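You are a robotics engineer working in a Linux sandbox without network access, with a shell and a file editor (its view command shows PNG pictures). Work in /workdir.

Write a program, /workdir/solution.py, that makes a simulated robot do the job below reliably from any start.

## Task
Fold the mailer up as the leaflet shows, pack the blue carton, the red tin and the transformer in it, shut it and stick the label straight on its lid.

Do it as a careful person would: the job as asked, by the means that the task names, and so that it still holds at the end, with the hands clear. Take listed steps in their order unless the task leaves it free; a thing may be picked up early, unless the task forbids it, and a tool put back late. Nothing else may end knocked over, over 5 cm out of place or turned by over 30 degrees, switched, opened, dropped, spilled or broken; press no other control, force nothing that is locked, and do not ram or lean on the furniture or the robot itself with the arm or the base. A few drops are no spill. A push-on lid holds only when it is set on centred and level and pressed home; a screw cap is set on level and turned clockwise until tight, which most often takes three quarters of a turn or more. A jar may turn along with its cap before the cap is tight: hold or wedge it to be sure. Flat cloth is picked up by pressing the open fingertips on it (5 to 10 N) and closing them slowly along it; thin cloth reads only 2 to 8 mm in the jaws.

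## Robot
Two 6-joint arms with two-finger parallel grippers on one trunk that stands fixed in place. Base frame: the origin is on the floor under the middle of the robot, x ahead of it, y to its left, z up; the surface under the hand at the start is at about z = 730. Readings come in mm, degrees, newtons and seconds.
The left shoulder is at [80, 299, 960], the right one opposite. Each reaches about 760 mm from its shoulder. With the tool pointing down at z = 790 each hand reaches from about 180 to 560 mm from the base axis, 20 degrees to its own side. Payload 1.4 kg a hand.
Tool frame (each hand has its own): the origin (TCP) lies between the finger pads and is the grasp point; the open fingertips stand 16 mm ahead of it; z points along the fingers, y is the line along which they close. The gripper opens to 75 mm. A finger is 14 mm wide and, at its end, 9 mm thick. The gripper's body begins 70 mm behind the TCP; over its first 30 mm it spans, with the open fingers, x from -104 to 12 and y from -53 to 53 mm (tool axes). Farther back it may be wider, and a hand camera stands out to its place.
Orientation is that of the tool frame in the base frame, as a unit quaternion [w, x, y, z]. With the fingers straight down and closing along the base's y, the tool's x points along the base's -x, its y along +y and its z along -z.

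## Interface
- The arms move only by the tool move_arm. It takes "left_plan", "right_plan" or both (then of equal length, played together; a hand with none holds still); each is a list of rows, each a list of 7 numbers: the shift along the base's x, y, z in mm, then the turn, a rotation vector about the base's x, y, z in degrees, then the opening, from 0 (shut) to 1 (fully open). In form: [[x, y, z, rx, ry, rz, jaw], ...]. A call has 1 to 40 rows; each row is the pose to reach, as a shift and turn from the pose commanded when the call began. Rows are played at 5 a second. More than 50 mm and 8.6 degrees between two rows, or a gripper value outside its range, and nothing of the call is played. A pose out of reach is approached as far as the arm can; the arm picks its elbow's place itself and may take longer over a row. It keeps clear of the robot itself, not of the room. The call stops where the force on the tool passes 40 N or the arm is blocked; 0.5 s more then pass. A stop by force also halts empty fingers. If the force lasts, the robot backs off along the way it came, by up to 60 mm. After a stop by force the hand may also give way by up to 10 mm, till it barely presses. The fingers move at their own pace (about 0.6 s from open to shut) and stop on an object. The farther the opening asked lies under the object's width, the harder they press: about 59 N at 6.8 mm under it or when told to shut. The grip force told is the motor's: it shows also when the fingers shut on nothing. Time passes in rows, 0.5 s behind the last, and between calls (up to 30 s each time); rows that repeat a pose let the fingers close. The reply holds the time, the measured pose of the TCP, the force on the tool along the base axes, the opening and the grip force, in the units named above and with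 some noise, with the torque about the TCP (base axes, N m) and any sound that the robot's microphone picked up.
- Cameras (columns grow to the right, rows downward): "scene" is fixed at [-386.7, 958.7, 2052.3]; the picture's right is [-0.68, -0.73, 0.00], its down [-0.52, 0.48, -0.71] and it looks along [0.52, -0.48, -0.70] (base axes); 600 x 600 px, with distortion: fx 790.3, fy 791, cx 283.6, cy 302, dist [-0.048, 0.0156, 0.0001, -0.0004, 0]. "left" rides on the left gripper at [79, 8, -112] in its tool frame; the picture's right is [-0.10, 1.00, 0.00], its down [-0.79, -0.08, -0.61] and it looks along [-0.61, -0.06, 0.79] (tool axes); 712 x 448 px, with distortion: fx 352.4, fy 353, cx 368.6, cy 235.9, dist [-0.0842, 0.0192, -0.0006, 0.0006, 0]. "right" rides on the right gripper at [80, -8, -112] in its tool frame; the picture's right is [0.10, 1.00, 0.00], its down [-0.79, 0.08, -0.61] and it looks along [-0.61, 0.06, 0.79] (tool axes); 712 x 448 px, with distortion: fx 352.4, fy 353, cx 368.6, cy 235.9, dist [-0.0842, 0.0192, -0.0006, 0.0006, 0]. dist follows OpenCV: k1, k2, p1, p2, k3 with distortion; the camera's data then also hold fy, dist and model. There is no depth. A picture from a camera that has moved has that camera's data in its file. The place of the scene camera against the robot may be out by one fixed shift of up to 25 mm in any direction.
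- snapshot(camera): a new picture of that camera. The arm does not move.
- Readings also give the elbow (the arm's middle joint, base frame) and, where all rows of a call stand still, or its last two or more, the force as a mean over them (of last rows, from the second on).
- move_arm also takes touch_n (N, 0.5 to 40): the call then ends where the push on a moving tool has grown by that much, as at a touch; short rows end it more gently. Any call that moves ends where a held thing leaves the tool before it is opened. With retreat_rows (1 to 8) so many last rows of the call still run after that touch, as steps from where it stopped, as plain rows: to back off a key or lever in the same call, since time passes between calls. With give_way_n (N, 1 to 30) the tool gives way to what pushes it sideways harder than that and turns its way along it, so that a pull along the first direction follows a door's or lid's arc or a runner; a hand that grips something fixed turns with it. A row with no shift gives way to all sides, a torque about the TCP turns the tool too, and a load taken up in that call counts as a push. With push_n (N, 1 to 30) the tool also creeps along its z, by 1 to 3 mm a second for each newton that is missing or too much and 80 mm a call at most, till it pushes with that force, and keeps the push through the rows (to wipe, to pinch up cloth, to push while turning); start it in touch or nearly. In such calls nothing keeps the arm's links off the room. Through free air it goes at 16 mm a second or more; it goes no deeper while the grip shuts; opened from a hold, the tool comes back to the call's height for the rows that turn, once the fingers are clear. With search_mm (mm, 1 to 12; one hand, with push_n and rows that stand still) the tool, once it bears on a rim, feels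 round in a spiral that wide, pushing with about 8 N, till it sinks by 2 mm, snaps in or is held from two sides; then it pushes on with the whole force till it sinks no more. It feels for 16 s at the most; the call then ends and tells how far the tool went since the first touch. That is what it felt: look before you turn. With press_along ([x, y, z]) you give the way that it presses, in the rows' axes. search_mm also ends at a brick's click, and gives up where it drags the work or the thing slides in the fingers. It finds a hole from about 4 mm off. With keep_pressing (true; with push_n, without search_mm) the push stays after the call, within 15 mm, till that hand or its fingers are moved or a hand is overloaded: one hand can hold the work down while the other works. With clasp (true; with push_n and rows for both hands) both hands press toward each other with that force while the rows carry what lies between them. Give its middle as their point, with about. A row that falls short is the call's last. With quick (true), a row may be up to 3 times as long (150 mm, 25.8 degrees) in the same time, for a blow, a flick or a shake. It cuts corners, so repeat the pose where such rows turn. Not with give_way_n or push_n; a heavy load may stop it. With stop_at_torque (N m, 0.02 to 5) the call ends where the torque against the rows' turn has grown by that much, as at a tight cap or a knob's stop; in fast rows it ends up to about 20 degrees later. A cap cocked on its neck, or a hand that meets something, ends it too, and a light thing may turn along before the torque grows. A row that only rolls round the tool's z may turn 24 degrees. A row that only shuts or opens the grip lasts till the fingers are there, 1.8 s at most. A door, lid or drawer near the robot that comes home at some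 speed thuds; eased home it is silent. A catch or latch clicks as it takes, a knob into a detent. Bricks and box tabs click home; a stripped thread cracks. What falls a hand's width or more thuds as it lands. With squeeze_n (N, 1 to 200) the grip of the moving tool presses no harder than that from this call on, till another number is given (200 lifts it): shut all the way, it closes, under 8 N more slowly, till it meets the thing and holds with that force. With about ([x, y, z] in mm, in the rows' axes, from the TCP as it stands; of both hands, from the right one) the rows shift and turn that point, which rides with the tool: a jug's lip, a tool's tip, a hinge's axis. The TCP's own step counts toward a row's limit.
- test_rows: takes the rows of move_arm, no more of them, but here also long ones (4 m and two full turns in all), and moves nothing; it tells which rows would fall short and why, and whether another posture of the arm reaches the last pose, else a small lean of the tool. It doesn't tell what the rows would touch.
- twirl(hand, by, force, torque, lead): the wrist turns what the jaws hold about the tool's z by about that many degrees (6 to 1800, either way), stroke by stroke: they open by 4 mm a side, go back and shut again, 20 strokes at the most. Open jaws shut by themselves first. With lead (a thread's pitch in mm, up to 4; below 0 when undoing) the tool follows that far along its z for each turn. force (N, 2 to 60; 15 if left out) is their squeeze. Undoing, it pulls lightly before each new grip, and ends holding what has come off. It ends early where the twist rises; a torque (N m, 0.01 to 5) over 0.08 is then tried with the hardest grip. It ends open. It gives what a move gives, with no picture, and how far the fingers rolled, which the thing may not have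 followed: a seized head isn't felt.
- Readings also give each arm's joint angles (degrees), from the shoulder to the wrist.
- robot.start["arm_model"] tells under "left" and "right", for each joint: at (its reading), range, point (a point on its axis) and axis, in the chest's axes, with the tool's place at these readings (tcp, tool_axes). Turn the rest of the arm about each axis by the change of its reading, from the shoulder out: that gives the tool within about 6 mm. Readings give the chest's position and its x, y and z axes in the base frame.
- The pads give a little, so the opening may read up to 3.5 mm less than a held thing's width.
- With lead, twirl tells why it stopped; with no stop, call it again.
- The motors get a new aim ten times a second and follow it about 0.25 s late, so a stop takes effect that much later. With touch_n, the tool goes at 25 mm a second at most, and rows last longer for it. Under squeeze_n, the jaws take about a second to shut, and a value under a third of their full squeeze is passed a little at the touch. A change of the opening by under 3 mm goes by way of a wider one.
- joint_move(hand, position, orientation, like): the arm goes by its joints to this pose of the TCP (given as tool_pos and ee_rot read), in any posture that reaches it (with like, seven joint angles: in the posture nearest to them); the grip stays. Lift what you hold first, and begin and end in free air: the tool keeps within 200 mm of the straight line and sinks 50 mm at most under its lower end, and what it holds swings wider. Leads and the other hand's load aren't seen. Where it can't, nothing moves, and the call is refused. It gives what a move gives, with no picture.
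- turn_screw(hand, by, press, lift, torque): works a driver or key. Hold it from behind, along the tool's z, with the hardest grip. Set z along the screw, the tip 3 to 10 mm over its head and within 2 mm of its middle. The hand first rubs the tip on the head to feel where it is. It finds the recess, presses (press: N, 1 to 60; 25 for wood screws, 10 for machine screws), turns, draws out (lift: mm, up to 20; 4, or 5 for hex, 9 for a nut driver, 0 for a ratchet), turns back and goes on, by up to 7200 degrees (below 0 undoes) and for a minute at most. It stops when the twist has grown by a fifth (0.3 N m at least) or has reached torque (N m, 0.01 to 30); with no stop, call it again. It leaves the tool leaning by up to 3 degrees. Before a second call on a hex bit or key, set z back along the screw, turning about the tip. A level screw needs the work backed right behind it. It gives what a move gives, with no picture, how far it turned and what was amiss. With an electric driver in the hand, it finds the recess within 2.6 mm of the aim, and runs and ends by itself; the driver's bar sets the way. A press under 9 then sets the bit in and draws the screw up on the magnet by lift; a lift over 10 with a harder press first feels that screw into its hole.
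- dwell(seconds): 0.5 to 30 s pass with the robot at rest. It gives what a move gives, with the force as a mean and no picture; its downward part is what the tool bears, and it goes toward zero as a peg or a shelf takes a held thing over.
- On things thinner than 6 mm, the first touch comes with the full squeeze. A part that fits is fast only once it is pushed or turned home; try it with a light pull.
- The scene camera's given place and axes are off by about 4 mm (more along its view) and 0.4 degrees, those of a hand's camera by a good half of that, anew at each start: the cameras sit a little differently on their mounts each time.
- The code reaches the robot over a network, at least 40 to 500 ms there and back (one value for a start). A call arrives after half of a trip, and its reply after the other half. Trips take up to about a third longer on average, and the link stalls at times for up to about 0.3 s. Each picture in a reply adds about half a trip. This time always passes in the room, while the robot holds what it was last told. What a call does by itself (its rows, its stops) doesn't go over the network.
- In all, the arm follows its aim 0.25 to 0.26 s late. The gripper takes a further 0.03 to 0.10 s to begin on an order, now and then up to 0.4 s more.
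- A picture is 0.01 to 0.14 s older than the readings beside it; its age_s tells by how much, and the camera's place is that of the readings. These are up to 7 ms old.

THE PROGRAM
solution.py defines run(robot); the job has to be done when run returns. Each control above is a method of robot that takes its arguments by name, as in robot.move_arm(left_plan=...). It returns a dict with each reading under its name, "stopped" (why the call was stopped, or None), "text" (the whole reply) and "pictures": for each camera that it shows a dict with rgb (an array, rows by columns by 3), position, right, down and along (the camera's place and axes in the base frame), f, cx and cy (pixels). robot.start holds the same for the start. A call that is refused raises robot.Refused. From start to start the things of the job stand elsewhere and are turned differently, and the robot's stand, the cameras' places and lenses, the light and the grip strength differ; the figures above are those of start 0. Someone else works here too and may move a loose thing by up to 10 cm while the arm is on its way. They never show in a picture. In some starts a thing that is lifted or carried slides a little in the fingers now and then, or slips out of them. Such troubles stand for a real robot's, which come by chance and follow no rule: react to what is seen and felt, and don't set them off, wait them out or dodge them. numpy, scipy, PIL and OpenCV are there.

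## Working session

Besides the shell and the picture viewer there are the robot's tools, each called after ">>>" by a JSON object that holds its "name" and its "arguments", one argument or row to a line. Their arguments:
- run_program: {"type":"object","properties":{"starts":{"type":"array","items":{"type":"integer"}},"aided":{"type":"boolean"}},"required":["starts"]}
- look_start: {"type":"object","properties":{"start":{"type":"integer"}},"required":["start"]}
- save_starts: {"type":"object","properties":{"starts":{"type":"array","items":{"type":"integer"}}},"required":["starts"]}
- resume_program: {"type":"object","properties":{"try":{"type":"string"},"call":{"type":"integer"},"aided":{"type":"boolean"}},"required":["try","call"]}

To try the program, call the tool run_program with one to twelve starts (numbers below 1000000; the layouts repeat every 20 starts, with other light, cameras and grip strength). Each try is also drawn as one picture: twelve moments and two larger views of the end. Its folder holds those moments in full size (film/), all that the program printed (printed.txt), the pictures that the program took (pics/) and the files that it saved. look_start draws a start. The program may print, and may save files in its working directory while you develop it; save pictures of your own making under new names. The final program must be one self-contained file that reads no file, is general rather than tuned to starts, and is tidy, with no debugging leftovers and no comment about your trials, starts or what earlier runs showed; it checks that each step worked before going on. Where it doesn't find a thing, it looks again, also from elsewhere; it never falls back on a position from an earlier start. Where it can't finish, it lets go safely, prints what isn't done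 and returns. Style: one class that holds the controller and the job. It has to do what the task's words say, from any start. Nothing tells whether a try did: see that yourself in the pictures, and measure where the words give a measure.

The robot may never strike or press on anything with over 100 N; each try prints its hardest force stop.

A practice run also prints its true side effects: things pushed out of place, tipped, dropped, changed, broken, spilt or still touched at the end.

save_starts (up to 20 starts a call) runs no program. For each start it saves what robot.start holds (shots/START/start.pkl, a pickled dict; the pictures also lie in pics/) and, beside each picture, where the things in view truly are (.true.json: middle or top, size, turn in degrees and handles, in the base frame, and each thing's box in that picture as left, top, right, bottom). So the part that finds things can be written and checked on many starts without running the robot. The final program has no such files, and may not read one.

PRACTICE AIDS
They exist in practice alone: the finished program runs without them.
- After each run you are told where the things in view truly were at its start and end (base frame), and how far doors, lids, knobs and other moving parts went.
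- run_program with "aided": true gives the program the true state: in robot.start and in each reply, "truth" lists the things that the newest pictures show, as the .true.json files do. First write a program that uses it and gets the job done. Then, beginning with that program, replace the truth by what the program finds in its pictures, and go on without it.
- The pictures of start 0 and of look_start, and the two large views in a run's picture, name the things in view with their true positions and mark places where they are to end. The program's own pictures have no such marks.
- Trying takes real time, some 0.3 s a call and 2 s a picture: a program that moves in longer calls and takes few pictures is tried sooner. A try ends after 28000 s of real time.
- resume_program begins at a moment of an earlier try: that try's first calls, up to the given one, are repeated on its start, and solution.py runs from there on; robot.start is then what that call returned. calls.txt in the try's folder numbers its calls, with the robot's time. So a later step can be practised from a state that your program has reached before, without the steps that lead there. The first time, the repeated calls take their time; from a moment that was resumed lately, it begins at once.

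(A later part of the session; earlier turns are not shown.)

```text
truly, parts that move: mailer right front ear turns from 90 (shut) to 0 (open) degrees: -0 at the start, -13.2 to 165.4 on the way, 89.5 at the end; mailer right outer wall turns from 90 (shut) to 0 (open) degrees: 0 at the start, 0 to 90.5 on the way, 89.5 at the end; mailer right wall top turns from 90 (shut) to 0 (open) degrees: -0 at the start, -0 to 97.2 on the way, 89.4 at the end; mailer right inner wall turns from 90 (shut) to 0 (open) degrees: -0 at the start, -0 to 105.2 on the way, 89.9 at the end; mailer front wall turns from 90 (shut) to 0 (open) degrees: 0 at the start, 0 to 142.6 on the way, 85.9 at the end; mailer right back ear turns from 90 (shut) to 0 (open) degrees: 0 at the start, -0.7 to 157.8 on the way, 89.5 at the end; mailer back wall turns from 90 (shut) to 0 (open) degrees: -0 at the start, -0 to 134.6 on the way, 91.3 at the end; mailer left inner wall turns from 90 (shut) to 0 (open) degrees: -0 at the start, -0 to 110.7 on the way, 87 at the end

start 30: the program ran to its end; ended at 866 s after 470 calls; force stops 0; side effects: none; picture: runs/102_start30/film.png
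truly, at the start (base frame, mm): mailer middle [329.0, 58.0, 742.0], turned -90.0 degrees; blue carton middle [560.0, 401.0, 752.0], turned 21.0 degrees; mailer inside top [333.0, 58.0, 744.0], turned -90.0 degrees; red tin middle [416.0, 337.0, 751.0], turned -86.0 degrees; transformer middle [592.0, 174.0, 752.0], turned 8.0 degrees; label middle [496.0, -217.0, 816.0], turned -90.0 degrees; mailer right front ear middle [241.0, -58.0, 742.0], turned to -0.0 degrees (shut 90.0, open 0.0); mailer right outer wall middle [328.0, -64.0, 742.0], turned to 0.0 degrees (shut 90.0, open 0.0); mailer front wall middle [241.0, 58.0, 742.0], turned to 0.0 degrees (shut 90.0, open 0.0); mailer right wall top middle [328.0, -97.0, 742.0], turned to -0.0 degrees (shut 90.0, open 0.0); mailer left inner wall middle [329.0, 245.0, 742.0], turned to -0.0 degrees (shut 90.0, open 0.0); mailer right inner wall middle [328.0, -129.0, 742.0], turned to -0.0 degrees (shut 90.0, open 0.0); mailer left wall top middle [329.0, 213.0, 742.0], turned to -0.0 degrees (shut 90.0, open 0.0); mailer right back ear middle [415.0, -58.0, 742.0], turned to 0.0 degrees (shut 90.0, open 0.0); packing board middle [399.0, 58.0, 735.0], turned -90.0 degrees; mailer back wall middle [417.0, 58.0, 742.0], turned to -0.0 degrees (shut 90.0, open 0.0)
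truly, at the end (base frame, mm): mailer middle [368.0, 46.0, 742.0], turned -85.0 degrees; label middle [373.0, 33.0, 800.0], turned -86.0 degrees; mailer left wall top middle [361.0, 136.0, 800.0], turned to 90.8 degrees (shut 90.0, open 0.0); mailer left front ear middle [325.0, 133.0, 772.0], turned to 89.5 degrees (shut 90.0, open 0.0); mailer left outer wall middle [360.0, 140.0, 772.0], turned to 89.5 degrees (shut 90.0, open 0.0); mailer left inner wall middle [361.0, 133.0, 772.0], turned to 88.5 degrees (shut 90.0, open 0.0); mailer left lid wing middle [367.0, 129.0, 777.0], turned to 88.9 degrees (shut 90.0, open 0.0); mailer right wall top middle [376.0, -43.0, 800.0], turned to 91.3 degrees (shut 90.0, open 0.0); mailer right front ear middle [341.0, -46.0, 772.0], turned to 89.5 degrees (shut 90.0, open 0.0); label feeder middle [534.0, -218.0, 778.0], turned -90.0 degrees; mailer right outer wall middle [376.0, -47.0, 772.0], turned to 89.5 degrees (shut 90.0, open 0.0); mailer right inner wall middle [376.0, -40.0, 772.0], turned to 88.0 degrees (shut 90.0, open 0.0); mailer right lid wing middle [381.0, -35.0, 777.0], turned to 88.9 degrees (shut 90.0, open 0.0); cable reeler supply drum middle [70.0, 680.0, 1030.0], turned to 0.0 degrees (shut 0.0, open 360.0); mailer lid middle [374.0, 47.0, 798.0], turned to 96.7 degrees (shut 90.0, open 0.0); mailer front wall middle [307.0, 41.0, 771.0], turned to 85.2 degrees (shut 90.0, open 0.0)
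truly, parts that move: mailer right front ear turns from 90 (shut) to 0 (open) degrees: -0 at the start, -11.9 to 163.3 on the way, 89.5 at the end; mailer right outer wall turns from 90 (shut) to 0 (open) degrees: 0 at the start, 0 to 90.5 on the way, 89.5 at the end; mailer front wall turns from 90 (shut) to 0 (open) degrees: 0 at the start, 0 to 142 on the way, 85.2 at the end; mailer right wall top turns from 90 (shut) to 0 (open) degrees: -0 at the start, -0 to 95.4 on the way, 91.3 at the end; mailer left inner wall turns from 90 (shut) to 0 (open) degrees: -0 at the start, -0.1 to 107.6 on the way, 88.5 at the end; mailer right inner wall turns from 90 (shut) to 0 (open) degrees: -0 at the start, -0 to 105 on the way, 88 at the end; mailer left wall top turns from 90 (shut) to 0 (open) degrees: -0 at the start, -0 to 92.7 on the way, 90.8 at the end; mailer right back ear turns from 90 (shut) to 0 (open) degrees: 0 at the start, 0 to 153.5 on the way, 89.5 at the end

start 31: the program ran to its end; ended at 1014 s after 457 calls; force stops 0; side effects: none; picture: runs/102_start31/film.png
truly, at the start (base frame, mm): mailer middle [320.0, 52.0, 742.0], turned -90.0 degrees; blue carton middle [589.0, 184.0, 752.0], turned 92.0 degrees; mailer inside top [324.0, 52.0, 744.0], turned -90.0 degrees; red tin middle [608.0, 373.0, 750.0], turned 89.0 degrees; transformer middle [467.0, 249.0, 752.0], turned 26.0 degrees; label middle [489.0, -222.0, 816.0], turned -90.0 degrees; mailer right front ear middle [233.0, -64.0, 742.0], turned to -0.0 degrees (shut 90.0, open 0.0); mailer right outer wall middle [320.0, -70.0, 742.0], turned to 0.0 degrees (shut 90.0, open 0.0); mailer right wall top middle [320.0, -103.0, 742.0], turned to -0.0 degrees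 (shut 90.0, open 0.0); mailer front wall middle [232.0, 52.0, 742.0], turned to 0.0 degrees (shut 90.0, open 0.0); mailer right inner wall middle [320.0, -135.0, 742.0], turned to -0.0 degrees (shut 90.0, open 0.0); mailer left inner wall middle [319.0, 239.0, 742.0], turned to -0.0 degrees (shut 90.0, open 0.0); mailer left wall top middle [319.0, 207.0, 742.0], turned to -0.0 degrees (shut 90.0, open 0.0); mailer right back ear middle [407.0, -64.0, 742.0], turned to 0.0 degrees (shut 90.0, open 0.0); mailer left outer wall middle [319.0, 175.0, 742.0], turned to 0.0 degrees (shut 90.0, open 0.0); packing board middle [390.0, 52.0, 735.0], turned -90.0 degrees
truly, at the end (base frame, mm): mailer middle [366.0, 41.0, 742.0], turned -87.0 degrees; label middle [367.0, 28.0, 800.0], turned -87.0 degrees; mailer left wall top middle [360.0, 131.0, 800.0], turned to 91.2 degrees (shut 90.0, open 0.0); mailer left outer wall middle [360.0, 135.0, 772.0], turned to 89.5 degrees (shut 90.0, open 0.0); mailer left inner wall middle [361.0, 128.0, 772.0], turned to 88.1 degrees (shut 90.0, open 0.0); mailer left lid wing middle [365.0, 124.0, 777.0], turned to 88.9 degrees (shut 90.0, open 0.0); mailer right wall top middle [371.0, -49.0, 800.0], turned to 90.7 degrees (shut 90.0, open 0.0); mailer right front ear middle [336.0, -51.0, 772.0], turned to 89.5 degrees (shut 90.0, open 0.0); label feeder middle [527.0, -222.0, 778.0], turned -90.0 degrees; mailer right outer wall middle [371.0, -52.0, 772.0], turned to 89.5 degrees (shut 90.0, open 0.0); mailer right inner wall middle [371.0, -45.0, 772.0], turned to 88.6 degrees (shut 90.0, open 0.0); mailer right lid wing middle [375.0, -41.0, 777.0], turned to 88.9 degrees (shut 90.0, open 0.0); mailer lid middle [370.0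, 42.0, 798.0], turned to 95.3 degrees (shut 90.0, open 0.0); mailer front wall middle [305.0, 38.0, 771.0], turned to 86.1 degrees (shut 90.0, open 0.0); mailer tuck flap middle [311.0, 38.0, 770.0], turned to 83.7 degrees (shut 90.0, open 0.0); cable reeler crank middle [506.0, 680.0, 1042.0], turned to 0.0 degrees (shut 0.0, open 360.0)
truly, parts that move: mailer right front ear turns from 90 (shut) to 0 (open) degrees: -0 at the start, -15.5 to 164.6 on the way, 89.5 at the end; mailer right outer wall turns from 90 (shut) to 0 (open) degrees: 0 at the start, 0 to 90.5 on the way, 89.5 at the end; mailer right wall top turns from 90 (shut) to 0 (open) degrees: -0 at the start, -0 to 98.4 on the way, 90.7 at the end; mailer front wall turns from 90 (shut) to 0 (open) degrees: 0 at the start, 0 to 143.7 on the way, 86.1 at the end; mailer right inner wall turns from 90 (shut) to 0 (open) degrees: -0 at the start, -0 to 104.5 on the way, 88.6 at the end; mailer left inner wall turns from 90 (shut) to 0 (open) degrees: -0 at the start, -0 to 101.7 on the way, 88.1 at the end; mailer left wall top turns from 90 (shut) to 0 (open) degrees: -0 at the start, -0 to 97.6 on the way, 91.2 at the end; mailer right back ear turns from 90 (shut) to 0 (open) degrees: 0 at the start, -0.7 to 90 on the way, 89.5 at the end

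start 33: the program ran to its end; ended at 997 s after 520 calls; force stops 0; side effects: none; picture: runs/102_start33/film.png
truly, at the start (base frame, mm): mailer middle [374.0, 115.0, 742.0], turned -90.0 degrees; blue carton middle [670.0, 416.0, 749.0], turned -171.0 degrees; mailer inside top [378.0, 115.0, 744.0], turned -90.0 degrees; red tin middle [514.0, 347.0, 751.0], turned 151.0 degrees; transformer middle [449.0, 460.0, 752.0], turned 172.0 degrees; label middle [542.0, -160.0, 816.0], turned -90.0 degrees; mailer left inner wall middle [374.0, 302.0, 742.0], turned to -0.0 degrees (shut 90.0, open 0.0); mailer right front ear middle [287.0, -1.0, 742.0], turned to -0.0 degrees (shut 90.0, open 0.0); mailer left wall top middle [374.0, 270.0, 742.0], turned to -0.0 degrees (shut 90.0, open 0.0); mailer left front ear middle [287.0, 231.0, 742.0], turned to -0.0 degrees (shut 90.0, open 0.0); mailer right outer wall middle [374.0, -8.0, 742.0], turned to 0.0 degrees (shut 90.0, open 0.0); mailer left outer wall middle [374.0, 238.0, 742.0], turned to 0.0 degrees (shut 90.0, open 0.0); mailer right wall top middle [374.0, -40.0, 742.0], turned to -0.0 degrees (shut 90.0, open 0.0); mailer right inner wall middle [374.0, -72.0, 742.0], turned to -0.0 degrees (shut 90.0, open 0.0); mailer front wall middle [286.0, 115.0, 742.0], turned to 0.0 degrees (shut 90.0, open 0.0); mailer left back ear middle [461.0, 231.0, 742.0], turned to 0.0 degrees (shut 90.0, open 0.0)
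truly, at the end (base frame, mm): mailer middle [345.0, 112.0, 742.0], turned -85.0 degrees; transformer middle [322.0, 79.0, 755.0], turned 93.0 degrees; label middle [359.0, 94.0, 832.0], turned -85.0 degrees; mailer left lid wing middle [334.0, 194.0, 814.0], turned to 89.5 degrees (shut 90.0, open 0.0); mailer right lid wing middle [349.0, 30.0, 814.0], turned to 88.8 degrees (shut 90.0, open 0.0); mailer left wall top middle [337.0, 202.0, 800.0], turned to 91.7 degrees (shut 90.0, open 0.0); mailer right wall top middle [353.0, 22.0, 801.0], turned to 88.8 degrees (shut 90.0, open 0.0); mailer left outer wall middle [337.0, 205.0, 772.0], turned to 89.5 degrees (shut 90.0, open 0.0); mailer right outer wall middle [354.0, 19.0, 772.0], turned to 89.5 degrees (shut 90.0, open 0.0); mailer lid middle [354.0, 113.0, 832.0], turned to 55.8 degrees (shut 90.0, open 0.0); label feeder middle [580.0, -160.0, 778.0], turned -90.0 degrees; mailer tuck flap middle [283.0, 107.0, 854.0], turned to 52.7 degrees (shut 90.0, open 0.0); mailer back wall middle [403.0, 118.0, 772.0], turned to 91.3 degrees (shut 90.0, open 0.0); mailer front wall middle [284.0, 107.0, 771.0], turned to 85.8 degrees (shut 90.0, open 0.0); packing board middle [444.0, 115.0, 735.0], turned -90.0 degrees
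truly, parts that move: mailer left inner wall turns from 90 (shut) to 0 (open) degrees: -0 at the start, -0 to 100.3 on the way, 87.6 at the end; mailer right front ear turns from 90 (shut) to 0 (open) degrees: -0 at the start, -10.5 to 159.4 on the way, 89.5 at the end; mailer left wall top turns from 90 (shut) to 0 (open) degrees: -0 at the start, -0 to 93.2 on the way, 91.7 at the end; mailer left front ear turns from 90 (shut) to 0 (open) degrees: -0 at the start, -10.5 to 165.5 on the way, 89.5 at the end; mailer right outer wall turns from 90 (shut) to 0 (open) degrees: 0 at the start, 0 to 90.5 on the way, 89.5 at the end; mailer left outer wall turns from 90 (shut) to 0 (open) degrees: 0 at the start, -1.4 to 90.6 on the way, 89.5 at the end; mailer right wall top turns from 90 (shut) to 0 (open) degrees: -0 at the start, -0 to 98.7 on the way, 88.8 at the end; mailer right inner wall turns from 90 (shut) to 0 (open) degrees: -0 at the start, -0 to 110.8 on the way, 90.5 at the end

start 34: the program ran to its end; ended at 901 s after 455 calls; force stops 0; side effects: none; picture: runs/102_start34/film.png
truly, at the start (base frame, mm): mailer middle [381.0, 110.0, 742.0], turned -90.0 degrees; blue carton middle [530.0, 422.0, 752.0], turned 21.0 degrees; mailer inside top [385.0, 110.0, 744.0], turned -90.0 degrees; red tin middle [639.0, 326.0, 751.0], turned 166.0 degrees; transformer middle [437.0, 393.0, 752.0], turned -165.0 degrees; label middle [551.0, -165.0, 816.0], turned -90.0 degrees; mailer right front ear middle [295.0, -7.0, 742.0], turned to -0.0 degrees (shut 90.0, open 0.0); mailer left inner wall middle [380.0, 296.0, 742.0], turned to -0.0 degrees (shut 90.0, open 0.0); mailer left wall top middle [381.0, 264.0, 742.0],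 turned to -0.0 degrees (shut 90.0, open 0.0); mailer left outer wall middle [381.0, 232.0, 742.0], turned to 0.0 degrees (shut 90.0, open 0.0); mailer right outer wall middle [382.0, -13.0, 742.0], turned to 0.0 degrees (shut 90.0, open 0.0); mailer right wall top middle [382.0, -45.0, 742.0], turned to -0.0 degrees (shut 90.0, open 0.0); mailer right inner wall middle [382.0, -77.0, 742.0], turned to -0.0 degrees (shut 90.0, open 0.0); mailer left front ear middle [294.0, 225.0, 742.0], turned to -0.0 degrees (shut 90.0, open 0.0); mailer front wall middle [294.0, 109.0, 742.0], turned to 0.0 degrees (shut 90.0, open 0.0); mailer left back ear middle [467.0, 226.0, 742.0], turned to 0.0 degrees (shut 90.0, open 0.0)
truly, at the end (base frame, mm): mailer middle [397.0, 104.0, 742.0], turned -89.0 degrees; label middle [402.0, 85.0, 800.0], turned -89.0 degrees; mailer left wall top middle [395.0, 194.0, 800.0], turned to 92.4 degrees (shut 90.0, open 0.0); mailer left front ear middle [360.0, 193.0, 772.0], turned to 89.5 degrees (shut 90.0, open 0.0); mailer left outer wall middle [395.0, 197.0, 772.0], turned to 89.5 degrees (shut 90.0, open 0.0); mailer left lid wing middle [398.0, 186.0, 777.0], turned to 88.9 degrees (shut 90.0, open 0.0); mailer left inner wall middle [396.0, 190.0, 772.0], turned to 86.9 degrees (shut 90.0, open 0.0); mailer lid middle [400.0, 104.0, 798.0], turned to 93.7 degrees (shut 90.0, open 0.0); mailer front wall middle [336.0, 102.0, 771.0], turned to 84.8 degrees (shut 90.0, open 0.0); mailer tuck flap middle [342.0, 103.0, 770.0], turned to 85.4 degrees (shut 90.0, open 0.0); mailer back wall middle [457.0, 105.0, 772.0], turned to 88.6 degrees (shut 90.0, open 0.0); mailer right wall top middle [399.0, 13.0, 801.0], turned to 89.6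 degrees (shut 90.0, open 0.0); mailer right front ear middle [364.0, 13.0, 772.0], turned to 89.5 degrees (shut 90.0, open 0.0); mailer right outer wall middle [399.0, 10.0, 772.0], turned to 89.5 degrees (shut 90.0, open 0.0); cable reeler supply drum middle [120.0, 730.0, 1030.0], turned to 0.0 degrees (shut 0.0, open 360.0); packing board middle [451.0, 110.0, 735.0], turned -90.0 degrees
truly, parts that move: mailer right front ear turns from 90 (shut) to 0 (open) degrees: -0 at the start, -10.7 to 160.9 on the way, 89.5 at the end; mailer left inner wall turns from 90 (shut) to 0 (open) degrees: -0 at the start, -0 to 102.3 on the way, 86.9 at the end; mailer left wall top turns from 90 (shut) to 0 (open) degrees: -0 at the start, -0 to 93.6 on the way, 92.4 at the end; mailer left outer wall turns from 90 (shut) to 0 (open) degrees: 0 at the start, -0.7 to 90.5 on the way, 89.5 at the end; mailer right outer wall turns from 90 (shut) to 0 (open) degrees: 0 at the start, 0 to 90.5 on the way, 89.5 at the end; mailer right wall top turns from 90 (shut) to 0 (open) degrees: -0 at the start, -0 to 97.1 on the way, 89.6 at the end; mailer right inner wall turns from 90 (shut) to 0 (open) degrees: -0 at the start, -0 to 104.9 on the way, 89.7 at the end; mailer left front ear turns from 90 (shut) to 0 (open) degrees: -0 at the start, -10.7 to 162.8 on the way, 89.5 at the end

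start 36: the program ran to its end; ended at 543 s after 250 calls; force stops 1, the hardest at 45 N; side effects: spares box is still touched; spares box front is still touched; spares box left inner is still touched; picture: runs/102_start36/film.png
truly, at the start (base frame, mm): mailer middle [329.0, 50.0, 742.0], turned -90.0 degrees; blue carton middle [479.0, 251.0, 752.0], turned 97.0 degrees; mailer inside top [333.0, 50.0, 744.0], turned -90.0 degrees; red tin middle [593.0, 385.0, 751.0], turned -98.0 degrees; transformer middle [447.0, 359.0, 752.0], turned -27.0 degrees; label middle [495.0, -226.0, 816.0], turned -90.0 degrees; mailer right front ear middle [241.0, -65.0, 742.0], turned to -0.0 degrees (shut 90.0, open 0.0); mailer right outer wall middle [328.0, -72.0, 742.0], turned to 0.0 degrees (shut 90.0, open 0.0); mailer right wall top middle [328.0, -105.0, 742.0], turned to -0.0 degrees (shut 90.0, open 0.0); cable reeler supply drum middle [70.0, 680.0, 1030.0], turned to 0.0 degrees (shut 0.0, open 360.0); mailer right inner wall middle [327.0, -136.0, 742.0], turned to -0.0 degrees (shut 90.0, open 0.0); mailer front wall middle [241.0, 51.0, 742.0], turned to 0.0 degrees (shut 90.0, open 0.0); mailer right back ear middle [415.0, -66.0, 742.0], turned to 0.0 degrees (shut 90.0, open 0.0); packing board middle [399.0, 50.0, 735.0], turned -90.0 degrees; mailer back wall middle [417.0, 50.0, 742.0], turned to -0.0 degrees (shut 90.0, open 0.0); mailer left front ear middle [243.0, 167.0, 742.0], turned to -0.0 degrees (shut 90.0, open 0.0)
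truly, at the end (base frame, mm): mailer middle [353.0, 54.0, 742.0], turned -90.0 degrees; blue carton middle [479.0, 246.0, 752.0], turned 97.0 degrees; red tin middle [593.0, 385.0, 751.0], turned -98.0 degrees; transformer middle [447.0, 359.0, 752.0], turned -27.0 degrees; label middle [495.0, -226.0, 816.0], turned -90.0 degrees; mailer left inner wall middle [353.0, 115.0, 793.0], turned to 7.9 degrees (shut 90.0, open 0.0); mailer left wall top middle [353.0, 146.0, 800.0], turned to 97.9 degrees (shut 90.0, open 0.0); mailer right inner wall middle [353.0, -33.0, 772.0], turned to 90.2 degrees (shut 90.0, open 0.0); mailer front wall middle [294.0, 54.0, 771.0], turned to 89.8 degrees (shut 90.0, open 0.0); mailer right outer wall middle [353.0, -40.0, 772.0], turned to 89.5 degrees (shut 90.0, open 0.0); mailer right wall top middle [353.0, -36.0, 801.0], turned to 89.1 degrees (shut 90.0, open 0.0); mailer left front ear middle [320.0, 142.0, 770.0], turned to 93.4 degrees (shut 90.0, open 0.0); mailer left outer wall middle [353.0, 148.0, 772.0], turned to 87.7 degrees (shut 90.0, open 0.0); mailer left back ear middle [386.0, 142.0, 771.0], turned to 93.9 degrees (shut 90.0, open 0.0); mailer left lid wing middle [415.0, 157.0, 859.0], turned to -1.3 degrees (shut 90.0, open 0.0); packing board middle [399.0, 50.0, 735.0], turned -90.0 degrees
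truly, parts that move: mailer right front ear turns from 90 (shut) to 0 (open) degrees: -0 at the start, -17.8 to 162.7 on the way, 89.5 at the end; mailer right outer wall turns from 90 (shut) to 0 (open) degrees: 0 at the start, 0 to 90.5 on the way, 89.5 at the end; mailer right wall top turns from 90 (shut) to 0 (open) degrees: -0 at the start, -0 to 99.1 on the way, 89.1 at the end; cable reeler supply drum turns from 0 (shut) to 360 (open) degrees: 0 at the start, 0 to 0 on the way, 0 at the end; mailer right inner wall turns from 90 (shut) to 0 (open) degrees: -0 at the start, -0 to 111.8 on the way, 90.2 at the end; mailer front wall turns from 90 (shut) to 0 (open) degrees: 0 at the start, 0 to 144.4 on the way, 89.8 at the end; mailer right back ear turns from 90 (shut) to 0 (open) degrees: 0 at the start, -0.8 to 159.8 on the way, 89.5 at the end; mailer back wall turns from 90 (shut) to 0 (open) degrees: -0 at the start, -0 to 134.7 on the way, 85.9 at the end

start 38: the program ran to its end; ended at 1131 s after 469 calls; force stops 0; side effects: none; picture: runs/102_start38/film.png
truly, at the start (base frame, mm): mailer middle [425.0, 63.0, 742.0], turned -89.0 degrees; blue carton middle [640.0, 410.0, 752.0], turned 12.0 degrees; mailer inside top [429.0, 63.0, 744.0], turned -89.0 degrees; red tin middle [619.0, 256.0, 751.0], turned 62.0 degrees; transformer middle [696.0, 200.0, 752.0], turned -66.0 degrees; label middle [600.0, -208.0, 816.0], turned -89.0 degrees; cable reeler supply drum middle [170.0, 680.0, 1030.0], turned to 0.1 degrees (shut 0.0, open 360.0); mailer right front ear middle [341.0, -55.0, 742.0], turned to -0.0 degrees (shut 90.0, open 0.0); mailer front wall middle [337.0, 61.0, 742.0], turned to 0.0 degrees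 (shut 90.0, open 0.0); mailer right outer wall middle [428.0, -59.0, 742.0], turned to 0.0 degrees (shut 90.0, open 0.0); mailer right wall top middle [429.0, -92.0, 742.0], turned to -0.0 degrees (shut 90.0, open 0.0); mailer right inner wall middle [429.0, -124.0, 742.0], turned to -0.0 degrees (shut 90.0, open 0.0); mailer right back ear middle [514.0, -51.0, 742.0], turned to 0.0 degrees (shut 90.0, open 0.0); mailer left front ear middle [335.0, 177.0, 742.0], turned to -0.0 degrees (shut 90.0, open 0.0); packing board middle [495.0, 65.0, 735.0], turned -89.0 degrees; mailer back wall middle [513.0, 65.0, 742.0], turned to -0.0 degrees (shut 90.0, open 0.0)
truly, at the end (base frame, mm): mailer middle [431.0, 57.0, 742.0], turned -86.0 degrees; label middle [435.0, 40.0, 800.0], turned -87.0 degrees; mailer left wall top middle [425.0, 147.0, 800.0], turned to 92.1 degrees (shut 90.0, open 0.0); cable reeler supply drum middle [170.0, 680.0, 1030.0], turned to 0.1 degrees (shut 0.0, open 360.0); mailer left front ear middle [389.0, 144.0, 772.0], turned to 89.5 degrees (shut 90.0, open 0.0); mailer left outer wall middle [424.0, 150.0, 772.0], turned to 89.5 degrees (shut 90.0, open 0.0); mailer left lid wing middle [425.0, 139.0, 777.0], turned to 88.9 degrees (shut 90.0, open 0.0); mailer left inner wall middle [425.0, 143.0, 772.0], turned to 87.2 degrees (shut 90.0, open 0.0); mailer right wall top middle [437.0, -33.0, 800.0], turned to 91.4 degrees (shut 90.0, open 0.0); mailer right front ear middle [402.0, -35.0, 772.0], turned to 89.5 degrees (shut 90.0, open 0.0); mailer right outer wall middle [437.0, -36.0, 772.0], turned to 89.5 degrees (shut 90.0, open 0.0); mailer right lid wing middle [436.0, -25.0, 777.0], turned to 89.3 degrees (shut 90.0, open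 0.0); mailer right inner wall middle [437.0, -29.0, 772.0], turned to 87.9 degrees (shut 90.0, open 0.0); mailer front wall middle [369.0, 53.0, 771.0], turned to 84.7 degrees (shut 90.0, open 0.0); mailer tuck flap middle [375.0, 53.0, 770.0], turned to 88.5 degrees (shut 90.0, open 0.0); mailer lid middle [431.0, 57.0, 798.0], turned to 91.0 degrees (shut 90.0, open 0.0)
truly, parts that move: cable reeler supply drum turns from 0 (shut) to 360 (open) degrees: 0.1 at the start, 0.1 to 0.1 on the way, 0.1 at the end; mailer right front ear turns from 90 (shut) to 0 (open) degrees: -0 at the start, -12.5 to 165.8 on the way, 89.5 at the end; mailer front wall turns from 90 (shut) to 0 (open) degrees: 0 at the start, 0 to 142.3 on the way, 84.7 at the end; mailer right outer wall turns from 90 (shut) to 0 (open) degrees: 0 at the start, 0 to 90.5 on the way, 89.5 at the end; mailer right wall top turns from 90 (shut) to 0 (open) degrees: -0 at the start, -0 to 97.7 on the way, 91.4 at the end; mailer right inner wall turns from 90 (shut) to 0 (open) degrees: -0 at the start, -0 to 100.3 on the way, 87.9 at the end; mailer right back ear turns from 90 (shut) to 0 (open) degrees: 0 at the start, -0.6 to 154.3 on the way, 89.5 at the end; mailer left front ear turns from 90 (shut) to 0 (open) degrees: -0 at the start, -12.5 to 163.8 on the way, 89.5 at the end
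```

```bash
cd /workdir; cp -r src dev/src_102; for s in 20 21 22 23 26 27 30 31 33 34 36 38; do echo "$s: $(grep -h 'FAILED\|DONE' runs/102_start$s/log.txt)"; done; for s in 21 26 33; do echo "--- $s"; sed -n '/== step 8/,$p' runs/102_start$s/log.txt | grep -v "look l\|look r" | head -75 | cut -c1-170; done
```

```text
20: DONE clock 972.2
21: FAILED Failed('the lid did not stay shut') shut_lid:1357 < work:1742 < main:1753 < run:1746
22: DONE clock 943.7
23: DONE clock 954.5
26: FAILED Failed('the lid did not stay shut') shut_lid:1357 < work:1742 < main:1753 < run:1746
27: DONE clock 956.9
30: DONE clock 865.5
31: DONE clock 1013.8
33: FAILED Failed('the lid came open again') check:892 < stick_label:1600 < work:1742 < main:1753 < run:1746
34: DONE clock 901.2
36: FAILED Failed('stopped in row 4 (left hand): the force on the tool passed its limit at 45 N (the readings are from after the stop); the commanded pose is now the measured one') play:368 < move:306 < move:1700 < go:278 < fold_left_side:1241 < work:1742
38: DONE clock 1130.4
--- 21
== step 8 the tuck flap call 382 clock 775 real 1157
#383 bend_flap:14 lid=-0.7 r e(2,-1,-2) F(-4,-2,-1) w49.9
#384 bend_flap:15 lid=0.4 r e(2,-1,-1) F(2,0,0) w2.1
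#385 bend_flap:19 M(365,120,742) y2 t0 flap=74.8 r e(1,-1,3) F(-1,-2,3) w2.1
#386 bend_flap:20 lid=3.3 flap=72 r e(1,1,5) F(0,1,4) w60.1
#387 bend_flap:21 lid=1.5 flap=106 r e(-4,-0,-5) F(-1,-1,5) w60.1
#388 bend_flap:26 flap=110
#389 bend_flap:28 flap=62.5 r e(-1,-0,-0) F(0,2,-1) w59.6
#390 locate:3 l e(1,1,0) F(-1,-2,0) w75.0 r e(-1,1,0) F(-3,-1,-1) w74.8
  located [357.7 122.1   2.4] err [-0.1  1.3 -0.2] n 372 lid 1
== step 9 shutting the lid call 397 clock 802 real 1191
#398 shut_lid:20 r e(1,1,-1) F(2,1,0) w64.0
#399 shut_lid:21 lid=15.1 flap=84.4 r e(-1,2,-0) F(2,-2,6) w64.4
#400 shut_lid:23 lid=20.6 flap=88.4 r e(9,1,-3) F(2,-1,6) w32.0
#401 shut_lid:24 M(367,122,742) y2 t0 lid=76.3 flap=77.9 wR=88.4 blue(393,163,755 y92 t0) red (394,85,754 y-77 t0) tran(333,91,755 y-178 t0) r e(7,1,8) F(-2,-2,4) w31.8
#402 shut_lid:25 M(377,122,742) y2 t0 lid=79.7 flap=71.6 blue(402,164,755 y92 t0) red (403,86,754 y-77 t0) tran(343,91,755 y-178 t0) r e(4,-0,3) F(-3,-1,3) w31.8
#403 shut_lid:26 lid=83.1 flap=61.8 r e(2,3,5) F(0,0,0) w60.3
#404 shut_lid:29 lid=88.6 flap=32.8 r e(-4,-1,-3) F(-1,-0,8) w61.6
#405 shut_lid:30 flap=31.8
#406 shut_lid:31 lid=54.8 flap=49.4 r e(-2,-1,1) F(-1,-0,-2) w61.6
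#407 locate:3 l e(1,1,0) F(-2,-0,-0) w75.0 r e(1,-0,1) F(-2,-1,-1) w74.7
  located [370.9 124.    2.2] err [ 1.1  1.2 -0.4] n 251 front 86
  support -0.85 against {'lid': 80}
#414 shut_lid:34 lid=69.6 r e(1,1,-4) F(0,-0,2) w61.6
#415 shut_lid:29 lid=88.9 flap=28.8 r e(-5,1,0) F(-1,-1,11) w61.6
#416 shut_lid:30 flap=27.5
#417 shut_lid:31 lid=55.6 flap=45.7 r e(0,-1,2) F(-0,-0,-2) w61.6
#418 locate:3 l e(1,1,1) F(-2,-1,-0) w75.0 r e(0,-1,0) F(-2,0,-1) w74.7
  located [372.3 123.1   2.5] err [ 2.5  0.3 -0. ] n 284 front 84
  support -0.85 against {'lid': 80}
#425 shut_lid:34 lid=69.9 r e(1,-0,-2) F(-0,0,2) w61.9
#426 shut_lid:29 lid=89.5 flap=20.3 r e(-5,3,3) F(-1,-2,14) w61.9
#427 shut_lid:30 flap=15
#428 shut_lid:31 lid=56.4 flap=37.9 r e(-2,0,2) F(1,1,-2) w61.9
#429 locate:3 l e(-1,-0,1) F(-1,-0,0) w75.0 r e(1,-0,-1) F(-3,-1,-0) w74.7
  located [372.3 123.2   2.5] err [ 2.5  0.4 -0. ] n 290 front 84
  support -0.85 against {'lid': 80}
#436 shut_lid:34 lid=69 flap=44 r e(-1,-3,-2) F(-0,-0,3) w61.8
FAILED Failed('the lid did not stay shut') shut_lid:1357 < work:1742 < main:1753 < run:1746
real 1309 s
--- 26
== step 8 the tuck flap call 376 clock 727 real 1122
#377 bend_flap:14 lid=0.1 r e(2,-1,-3) F(-1,-1,2) w50.1
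#378 bend_flap:15 flap=2.8 r e(2,-0,-2) F(-3,-1,0) w1.5
#379 bend_flap:19 M(342,54,742) y4 t0 lid=-0.9 flap=77 r e(2,-2,4) F(-1,-2,3) w1.5
#380 bend_flap:20 lid=3.3 flap=73 r e(1,2,6) F(-0,0,3) w60.2
#381 bend_flap:21 lid=1.6 flap=99.1 r e(-5,2,-7) F(-1,-0,4) w60.7
#382 bend_flap:25 flap=107 r e(-4,2,-3) F(0,-1,6) w60.5
#383 bend_flap:26 flap=109
#384 bend_flap:28 flap=62.3 r e(0,-0,-0) F(1,1,-0) w60.4
#385 locate:3 l e(0,1,1) F(1,0,-0) w74.7 r e(-1,-0,-1) F(-3,-0,-0) w74.7
  located [355.5  54.9   3.7] err [ 0.6 -0.1 -0.4] n 370 lid 1
== step 9 shutting the lid call 392 clock 754 real 1156
#393 shut_lid:20 r e(-0,-0,-2) F(-0,-0,1) w64.1
#394 shut_lid:21 lid=12.3 flap=95.8 r e(-3,1,2) F(2,1,4) w64.4
#395 shut_lid:23 lid=14.5 flap=99.3 r e(4,-0,-1) F(3,-0,3) w32.6
#396 shut_lid:24 lid=67.2 flap=94.4 wR=88.2 r e(6,-0,4) F(-1,1,2) w32.6
#397 shut_lid:25 M(345,55,742) y3 t0 lid=77.7 blue(365,92,755 y-86 t0) tran(313,24,755 y3 t0) r e(5,-2,3) F(-2,0,4) w32.0
#398 shut_lid:26 r e(-3,1,3) F(1,1,-1) w59.9
#399 shut_lid:29 lid=83.7 flap=92.4 r e(-10,-2,-7) F(-2,-1,9) w62.2
#400 shut_lid:30
#401 shut_lid:31 r e(1,1,1) F(-0,-0,-2) w62.1
#402 locate:3 l e(1,-0,0) F(2,0,1) w74.7 r e(-1,-0,1) F(-4,0,-1) w75.0
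  located [362.   55.6   3.1] err [ 4.1 -0.5 -0. ] n 295 front 83
  support -0.76 against {'lid': 80}
#409 shut_lid:34 r e(1,0,-2) F(0,0,2) w62.1
#410 shut_lid:29 B=87.8 r e(-10,-0,-4) F(-2,-2,14) w62.1
#411 shut_lid:30
#412 shut_lid:31 r e(0,2,2) F(1,1,-1) w62.1
#413 locate:3 l e(0,1,0) F(-2,-0,-1) w74.7 r e(-0,-1,-0) F(-1,-0,-1) w75.2
  located [361.4  55.5   3.1] err [ 3.5 -0.6  0. ] n 319 front 83
  support -0.78 against {'lid': 80}
#420 shut_lid:34 r e(1,0,-2) F(-1,-0,1) w62.0
#421 shut_lid:29 r e(-9,1,-3) F(-2,-3,16) w62.0
#422 shut_lid:30
#423 shut_lid:31 r e(-1,-0,2) F(-1,1,-2) w62.0
#424 locate:3 l e(1,0,1) F(2,1,-1) w74.7 r e(1,-1,-0) F(-3,-1,0) w75.0
  located [361.9  55.6   3.1] err [ 4.  -0.5 -0. ] n 317 front 83
  support -0.77 against {'lid': 80}
#431 shut_lid:34 r e(0,-1,-0) F(0,0,1) w62.1
FAILED Failed('the lid did not stay shut') shut_lid:1357 < work:1742 < main:1753 < run:1746
real 1269 s
--- 33
== step 8 the tuck flap call 383 clock 738 real 1183
#384 bend_flap:14 lid=1.5 r e(-0,-0,-3) F(-0,0,2) w50.1
#385 bend_flap:15 flap=3.3 r e(-0,-0,-3) F(1,0,2) w1.4
#386 bend_flap:19 M(390,113,742) y5 t0 lid=0.1 flap=77.1 blue(412,151,755 y-176 t0) red (417,80,754 y154 t0) tran(364,79,755 y93 t0) r e(2,-2,2) F(1,-1,2) w1.4
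#387 bend_flap:20 lid=3.4 flap=75 r e(1,-0,4) F(0,0,5) w60.9
#388 bend_flap:21 flap=112 r e(-2,-0,-1) F(-1,1,4) w60.9
#389 bend_flap:26 flap=115
#390 bend_flap:28 lid=1.4 flap=65.6 r e(-1,-0,0) F(2,2,-2) w60.5
#391 locate:3 l e(-1,1,0) F(-1,-1,-1) w74.6 r e(-2,0,-1) F(-1,0,-0) w75.1
  located [381.1 112.6   4.9] err [0.3 0.3 0. ] n 332 lid 2
== step 9 shutting the lid call 398 clock 764 real 1216
#399 shut_lid:20 r e(1,1,-3) F(0,-0,1) w64.0
#400 shut_lid:21 lid=9.9 flap=103 r e(-1,3,5) F(2,1,4) w64.3
   ! #401 stopped in row 5 (right hand): the held thing left the tool
#402 shut_lid:23 M(385,113,742) y5 t0 B=87 lid=7.3 flap=130 blue(408,151,755 y-176 t0) red (413,80,754 y154 t0) tran(361,79,755 y93 t0) r e(2,2,6) F(6,3,-0) w30.1
#403 shut_lid:24 M(382,112,742) y5 t0 B=91.3 lid=52.3 flap=137 blue(406,151,755 y-176 t0) tran(358,79,755 y93 t0) r e(-2,2,-2) F(2,3,2) w30.1
#404 shut_lid:25 M(382,113,742) y5 t0 lid=66.5 flap=133 r e(-3,2,0) F(-1,-0,4) w35.5
#405 shut_lid:26 M(382,114,742) y5 t0 F=84.6 lid=72.2 flap=98.2 r e(-3,1,1) F(2,-0,-0) w60.2
#406 shut_lid:29 lid=91 flap=88.4 r e(1,1,3) F(0,0,9) w62.5
#407 shut_lid:30
#408 shut_lid:31 tL=91.8 r e(3,-0,3) F(-0,1,-2) w62.5
#409 locate:3 l e(0,-0,0) F(2,-0,0) w74.6 r e(3,-1,-1) F(-4,-1,0) w75.0
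  located [374.2 110.    4.8] err [ 1.4 -3.4 -0. ] n 410 front 85
  support 0.85 against {'lid': 80}
== step 10 the label call 418 clock 799 real 1266
#419 see_label:2 r e(-0,-1,0) F(-5,-1,-2) w75.0
  fit labe [ 135.3 -287.2   75. ] [-0.3  0.   0. ] q 0.99 err [ 0.4 -4.1  0. ] -0
#423 take_label:11 r e(1,1,2) F(-2,-1,2) w30.4
#424 take_label:12 r e(-1,1,-2) F(-2,-1,1) w30.4
#425 take_label:12 r e(-1,1,-1) F(-0,0,1) w30.4
#426 take_label:12 r e(-2,1,0) F(-0,-0,2) w30.4
#427 take_label:12 r e(-1,0,-0) F(0,-0,-1) w30.4
#428 take_label:13 labe(544,-160,824 y-90 t0) r e(-3,2,-6) F(-0,-1,2) w0.0
#429 take_label:14 labe(505,-159,879 y-89 t37) r e(-1,-1,0) F(0,1,-2) w0.0
#430 label_in_hand:3 lid=55.7 flap=78.7 labe(386,95,871 y-89 t47) r e(-0,-0,-2) F(-1,1,1) w0.0
#431 label_in_hand:4 l e(-0,1,-1) F(-4,2,-2) w0.1
  fit labe [  2.8 -18.3 126.8] [ 0.8  0.  44.8] q 0.85 err [ 0.8 -1.4 -3.2] -0
#435 label_in_hand:8 l e(-0,-2,0) F(1,1,2) w0.1
#436 lay_label:9 labe(399,94,843 y-85 t46) r e(-2,1,-2) F(-1,1,0) w0.0
#437 lay_label:9 labe(399,94,841 y-85 t46) r e(-1,1,-1) F(-0,-2,1) w0.0
#438 lay_label:11 lid=81.7 flap=58 labe(390,95,816 y-86 t6) r e(-3,-0,-10) F(-1,-1,5) w0.0
#439 hold_down:8 M(382,114,742) y4 t0 lid=84 flap=45.3 l e(0,0,-4) F(2,1,14) w0.1
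#440 lay_label:13 lid=85.2 flap=35.3 labe(389,95,813 y-86 t3) r e(-5,-2,-6) F(1,2,-0) w14.8
#441 lay_label:14 labe(386,95,806 y-86 t3) r e(-1,1,2) F(0,0,-2) w15.0
#442 lay_label:15 lid=76 flap=59.8 labe(388,95,815 y-86 t13) l e(2,1,-0) F(-0,-0,-2) w0.1
#443 lay_label:16 labe(396,95,832 y-86 t33) r e(1,-1,0) F(-4,-1,-1) w75.0
#444 locate:3 l e(2,-0,-2) F(0,0,-0) w74.7 r e(-0,-0,0) F(-4,-1,-0) w75.0
  located [372.8 113.2   4.5] err [ 0.  -0.2  0.7] n 287 
  fit labe [28.5 10.3 60. ] [-33.7   0.    0. ] q -0.80 err [ 13.6  31.3 -31. ] -38
#451 label_in_hand:3 lid=55.9 flap=61.3 r e(1,1,-2) F(-1,1,1) w0.0
#452 label_in_hand:4 l e(1,0,-2) F(-2,1,0) w0.1
  fit labe [ 19.8   0.2 126.4] [ 0.2  0.  45.5] q 0.76 err [ 5.7 20.5 35.4] -4
#456 label_in_hand:8 l e(-2,0,1) F(0,0,1) w0.1
#457 lay_label:9 r e(-1,1,0) F(-0,5,0) w0.0
#458 lay_label:9 r e(-1,2,1) F(-0,-2,-1) w0.0
#459 lay_label:9 r e(-1,1,-0) F(0,-0,-1) w0.0
#460 lay_label:9 r e(-1,2,1) F(1,3,-1) w0.0
#461 lay_label:11 lid=81 labe(387,95,810 y-86 t8) r e(-1,0,-4) F(-1,-0,3) w0.0
#462 hold_down:8 lid=83.8 flap=47 labe(386,95,807 y-86 t5) l e(0,0,-4) F(0,2,14) w0.1
#463 lay_label:13 flap=43.2 r e(-1,0,-1) F(1,0,-1) w14.8
#464 lay_label:14 r e(-1,-1,2) F(1,-0,-1) w14.9
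#465 lay_label:15 lid=64.9 flap=62.9 labe(391,95,824 y-86 t24) l e(-0,1,-1) F(-0,-0,-1) w0.1
#466 lay_label:16 labe(396,95,832 y-86 t33) r e(-1,-0,-2) F(-2,-0,-1) w75.0
#467 locate:3 l e(-0,0,-1) F(-1,-0,-1) w75.2 r e(-1,0,-2) F(-1,0,-1) w75.0
  located [372.1 112.8   4.5] err [-0.7 -0.6  0.6] n 330 
  fit labe [28.  14.8 60. ] [-30.9   0.    0. ] q -0.83 err [ 12.   35.3 -31. ] -35
#474 label_in_hand:3 lid=55.9 r e(1,-1,-1) F(-0,-4,1) w0.0
#475 label_in_hand:4 l e(1,0,-0) F(-2,2,-2) w0.0
  fit labe [ 20.2   0.8 126.3] [ 0.2  0.  45.3] q 0.76 err [ 5.4 20.8 35.3] -4
#479 label_in_hand:8 l e(-2,-0,-1) F(-2,-1,0) w0.0
#480 lay_label:9 r e(1,1,1) F(1,4,0) w0.0
#481 lay_label:9 r e(-0,1,1) F(-1,-1,-0) w0.0
#482 lay_label:9 r e(-0,0,1) F(0,1,-1) w0.0
#483 lay_label:11 lid=80.6 labe(387,95,810 y-86 t8) r e(0,0,-2) F(-0,-1,1) w0.0
#484 hold_down:8 lid=83.8 flap=46.9 labe(386,95,807 y-86 t5) l e(1,-0,-4) F(-1,1,13) w0.0
```

```bash
cd /workdir; for r in runs/097_start* runs/102_start*; do grep -q "step 9" $r/log.txt || continue; echo "$r $(grep -h 'bend_flap:28\|crease_flap.*flap=' $r/log.txt | grep -o 'flap=[0-9.]*' | tail -1)"; sed -n '/== step 9/,/== step 10/p' $r/log.txt | grep "shut_lid" | head -8 | sed -E 's/(blue|red |tran)\([^)]*\) ?//g; s/^#[0-9]+ shut_lid//; s/M\(([0-9]+),[0-9]+,[0-9]+\) y[-0-9]+ t[0-9]+/X\1/; s/ r e/ e/; s/ (w[RL]|t[LR]|i[LR])=[0-9.]+//g' | sed -n '2,7p' | tr '\n' '|' | cut -c1-420; echo; done
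```

```text
runs/097_start20 flap=65.8
:21 lid=12 flap=105 e(-1,1,4) F(4,2,4) w64.5|:23 flap=114 e(4,0,1) F(4,2,3) w32.0|:24 lid=63.8 flap=109 e(1,2,3) F(-2,-2,4) w32.1|:25 X389 B=88.2 lid=76.5 flap=107 e(2,2,3) F(-3,-2,4) w32.0|:26 X388 F=84.9 flap=94.4 e(-3,2,2) F(1,-1,1) w60.3|:29 lid=94.1 flap=85 e(-1,4,4) F(-1,-0,7) w62.1|

runs/097_start24 flap=67.5
:21 lid=10.4 flap=107 e(-4,2,4) F(0,-0,5) w64.2|:23 X382 flap=119 e(1,0,3) F(5,1,1) w30.7|:24 B=91.3 lid=60.1 flap=116 e(1,2,3) F(-1,-2,3) w32.7|:25 X383 lid=73.4 e(0,2,3) F(-2,-2,4) w32.6|:26 F=84.7 lid=75.8 flap=97.4 e(-2,1,4) F(2,2,0) w60.7|:29 lid=91 flap=88.4 e(-2,1,4) F(-2,-1,9) w61.7|

runs/097_start25 flap=76.6
:21 lid=6.5 flap=111 e(-0,2,7) F(-0,-2,2) w64.1|:23 X361 lid=4.6 flap=134 e(2,3,8) F(-2,-1,-1) w30.1|:24 X360 B=91.3 lid=49.8 e(-3,2,-3) F(-1,-3,3) w35.1|:25 X360 lid=65.8 flap=142 e(-4,2,-2) F(-0,0,4) w30.4|:26 lid=70.4 flap=98.7 e(-7,2,1) F(3,-0,0) w60.4|:29 lid=91 flap=88.5 e(1,2,3) F(-0,-1,9) w62.2|

runs/097_start27 flap=36.4
:21 lid=-4.8 flap=34.7 e(-1,4,7) F(1,-0,1) w63.6|:23 X348 lid=-1.6 flap=5.4 e(-1,2,8) F(0,-1,0) w35.1|:24 X341 B=91.3 lid=37.2 flap=19.9 e(-7,1,-6) F(-2,-5,8) w32.5|:25 X343 lid=50.6 flap=21.6 e(-5,-2,-9) F(-2,-3,8) w32.5|:26 X342 lid=46.9 flap=-12.4 e(-14,-3,-10) F(1,-2,6) w58.1|:29 lid=62.8 flap=-47.9 e(-13,-5,-12) F(-0,-2,11) w62.2|

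runs/097_start31 flap=75
:21 lid=7.6 flap=109 e(-2,2,6) F(3,0,2) w64.0|:23 X351 flap=128 e(-1,3,7) F(5,0,-1) w32.3|:24 X351 B=91.3 lid=55.9 flap=126 e(1,1,2) F(-1,-2,5) w32.0|:25 lid=69.8 e(2,2,3) F(-2,-1,4) w32.0|:26 X352 lid=73.4 flap=98.8 e(-2,1,3) F(2,-1,2) w60.1|:29 lid=91 flap=88.5 e(2,3,4) F(-2,-1,8) w62.0|

runs/097_start39 flap=66.4
:21 lid=11.1 flap=103 e(-0,1,4) F(1,0,4) w63.9|:23 lid=13.1 flap=105 e(5,-0,-1) F(3,1,3) w32.6|:24 X374 lid=51.5 flap=120 e(-6,-2,-8) F(-2,-2,2) w36.0|:25 X375 B=91.3 lid=68.7 flap=126 e(-3,1,-2) F(1,2,3) w30.6|:26 X374 lid=73.3 flap=98.2 e(-3,1,3) F(-0,-1,2) w60.0|:29 lid=91 flap=88.4 e(1,-0,5) F(-1,-0,9) w62.1|

runs/102_start20 flap=64.8
:21 lid=12 flap=96 e(-2,1,1) F(3,2,4) w64.1|:23 lid=15.5 flap=101 e(6,-1,-2) F(4,1,4) w31.6|:24 X385 lid=36.8 flap=140 e(-23,-2,-35) F(4,-4,10) w32.8|:25 X386 B=88.6 lid=73.1 flap=113 e(-2,1,-1) F(-3,-2,5) w32.0|:26 X387 F=85.3 lid=77.8 flap=95 e(-3,1,2) F(1,-2,2) w59.9|:29 lid=93.6 flap=85.5 e(-2,3,4) F(-0,-1,7) w61.6|

runs/102_start21 flap=62.5
:21 lid=15.1 flap=84.4 e(-1,2,-0) F(2,-2,6) w64.4|:23 lid=20.6 flap=88.4 e(9,1,-3) F(2,-1,6) w32.0|:24 X367 lid=76.3 flap=77.9 e(7,1,8) F(-2,-2,4) w31.8|:25 X377 lid=79.7 flap=71.6 e(4,-0,3) F(-3,-1,3) w31.8|:26 lid=83.1 flap=61.8 e(2,3,5) F(0,0,0) w60.3|:29 lid=88.6 flap=32.8 e(-4,-1,-3) F(-1,-0,8) w61.6|

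runs/102_start22 flap=66
:21 lid=10.5 flap=98.8 e(-2,1,3) F(1,-1,5) w64.3|:23 lid=12.8 flap=103 e(5,-0,-1) F(3,-1,2) w31.7|:24 lid=67.2 flap=102 e(4,1,5) F(-1,-1,5) w31.8|:25 X349 lid=79.1 flap=98.4 e(2,0,4) F(-2,-1,1) w31.8|:26 X350 lid=78.1 flap=93.2 e(-3,0,1) F(-0,-1,3) w60.0|:29 lid=95.1 flap=83.8 e(1,2,5) F(0,1,8) w62.0|

runs/102_start23 flap=62.4
:21 lid=11.5 flap=96.2 e(-1,1,2) F(5,2,4) w64.4|:23 lid=14.2 flap=99.6 e(6,-0,-2) F(4,-1,3) w32.0|:24 X431 lid=36.7 flap=139 e(-23,-2,-32) F(4,-3,10) w32.7|:25 X431 B=87.9 lid=71.6 flap=118 e(-2,1,-2) F(-1,-0,2) w32.2|:26 X432 lid=77.5 flap=94.7 e(-3,1,3) F(2,1,0) w60.6|:29 lid=94 flap=85.1 e(-1,3,5) F(0,-1,7) w62.3|

runs/102_start26 flap=62.3
:21 lid=12.3 flap=95.8 e(-3,1,2) F(2,1,4) w64.4|:23 lid=14.5 flap=99.3 e(4,-0,-1) F(3,-0,3) w32.6|:24 lid=67.2 flap=94.4 e(6,-0,4) F(-1,1,2) w32.6|:25 X345 lid=77.7 e(5,-2,3) F(-2,0,4) w32.0|:26 e(-3,1,3) F(1,1,-1) w59.9|:29 lid=83.7 flap=92.4 e(-10,-2,-7) F(-2,-1,9) w62.2|

runs/102_start27 flap=63.1
:21 lid=10.9 flap=96.2 e(-1,1,3) F(2,-1,5) w64.2|:23 flap=109 e(3,0,1) F(4,0,2) w31.1|:24 X366 lid=58.2 flap=110 e(1,1,3) F(-1,0,2) w35.3|:25 X369 lid=72.1 flap=113 e(-1,2,3) F(-2,-1,2) w30.9|:26 X370 lid=74 flap=98.8 e(-1,1,2) F(1,0,0) w59.8|:29 lid=91 flap=88.5 e(1,3,6) F(1,1,5) w61.7|

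runs/102_start30 flap=60.6
:21 lid=12.4 flap=95.2 e(-2,2,2) F(1,-1,5) w63.8|:23 lid=14.7 flap=102 e(5,0,-1) F(3,-2,4) w32.5|:24 lid=69.3 flap=97.5 e(5,2,6) F(-3,-1,3) w32.4|:25 X368 B=85.7 lid=80.1 flap=91.8 e(3,2,4) F(-3,-2,5) w31.8|:26 e(-2,0,2) F(0,-1,1) w61.0|:29 lid=96.7 flap=82.1 e(1,4,5) F(-1,-1,7) w61.5|

runs/102_start31 flap=64.5
:21 lid=13.2 flap=95.2 e(-1,2,2) F(3,1,5) w64.3|:23 lid=15.2 flap=100 e(6,-1,-2) F(2,-1,4) w32.6|:24 lid=70.8 flap=96.3 e(6,1,7) F(-2,0,4) w32.4|:25 X365 lid=78.4 flap=93.8 e(2,0,4) F(-2,-1,4) w32.4|:26 X366 e(-3,1,2) F(2,1,1) w59.7|:29 lid=95.3 flap=83.6 e(-1,3,5) F(0,1,7) w61.5|

runs/102_start33 flap=65.6
:21 lid=9.9 flap=103 e(-1,3,5) F(2,1,4) w64.3|:23 X385 B=87 lid=7.3 flap=130 e(2,2,6) F(6,3,-0) w30.1|:24 X382 B=91.3 lid=52.3 flap=137 e(-2,2,-2) F(2,3,2) w30.1|:25 X382 lid=66.5 flap=133 e(-3,2,0) F(-1,-0,4) w35.5|:26 X382 F=84.6 lid=72.2 flap=98.2 e(-3,1,1) F(2,-0,-0) w60.2|:29 lid=91 flap=88.4 e(1,1,3) F(0,0,9) w62.5|

runs/102_start34 flap=64.3
:21 lid=11.2 flap=102 e(-3,1,4) F(2,2,5) w64.0|:23 lid=13 flap=107 e(5,-1,0) F(1,1,2) w32.1|:24 lid=65.9 flap=103 e(5,0,4) F(-2,-1,4) w31.7|:25 X398 B=88.5 lid=77.6 flap=101 e(3,-0,3) F(-2,-1,4) w31.8|:26 X398 lid=78.5 flap=94.2 e(-1,0,2) F(0,-0,2) w59.7|:29 lid=93.8 flap=85.3 e(-1,2,4) F(-1,-0,8) w61.9|

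runs/102_start38 flap=66.3
:21 lid=10.8 flap=103 e(-1,2,5) F(0,-0,3) w64.1|:23 X429 B=87.6 flap=118 e(2,1,3) F(6,0,1) w31.0|:24 X430 B=91.3 lid=56.3 e(-0,1,1) F(1,1,1) w34.8|:25 X431 lid=68.5 flap=124 e(-3,3,-0) F(0,1,1) w31.1|:26 lid=71.9 flap=98.3 e(-5,2,0) F(0,-1,2) w59.8|:29 lid=91 flap=88.4 e(0,3,5) F(0,-0,5) w61.9|
```

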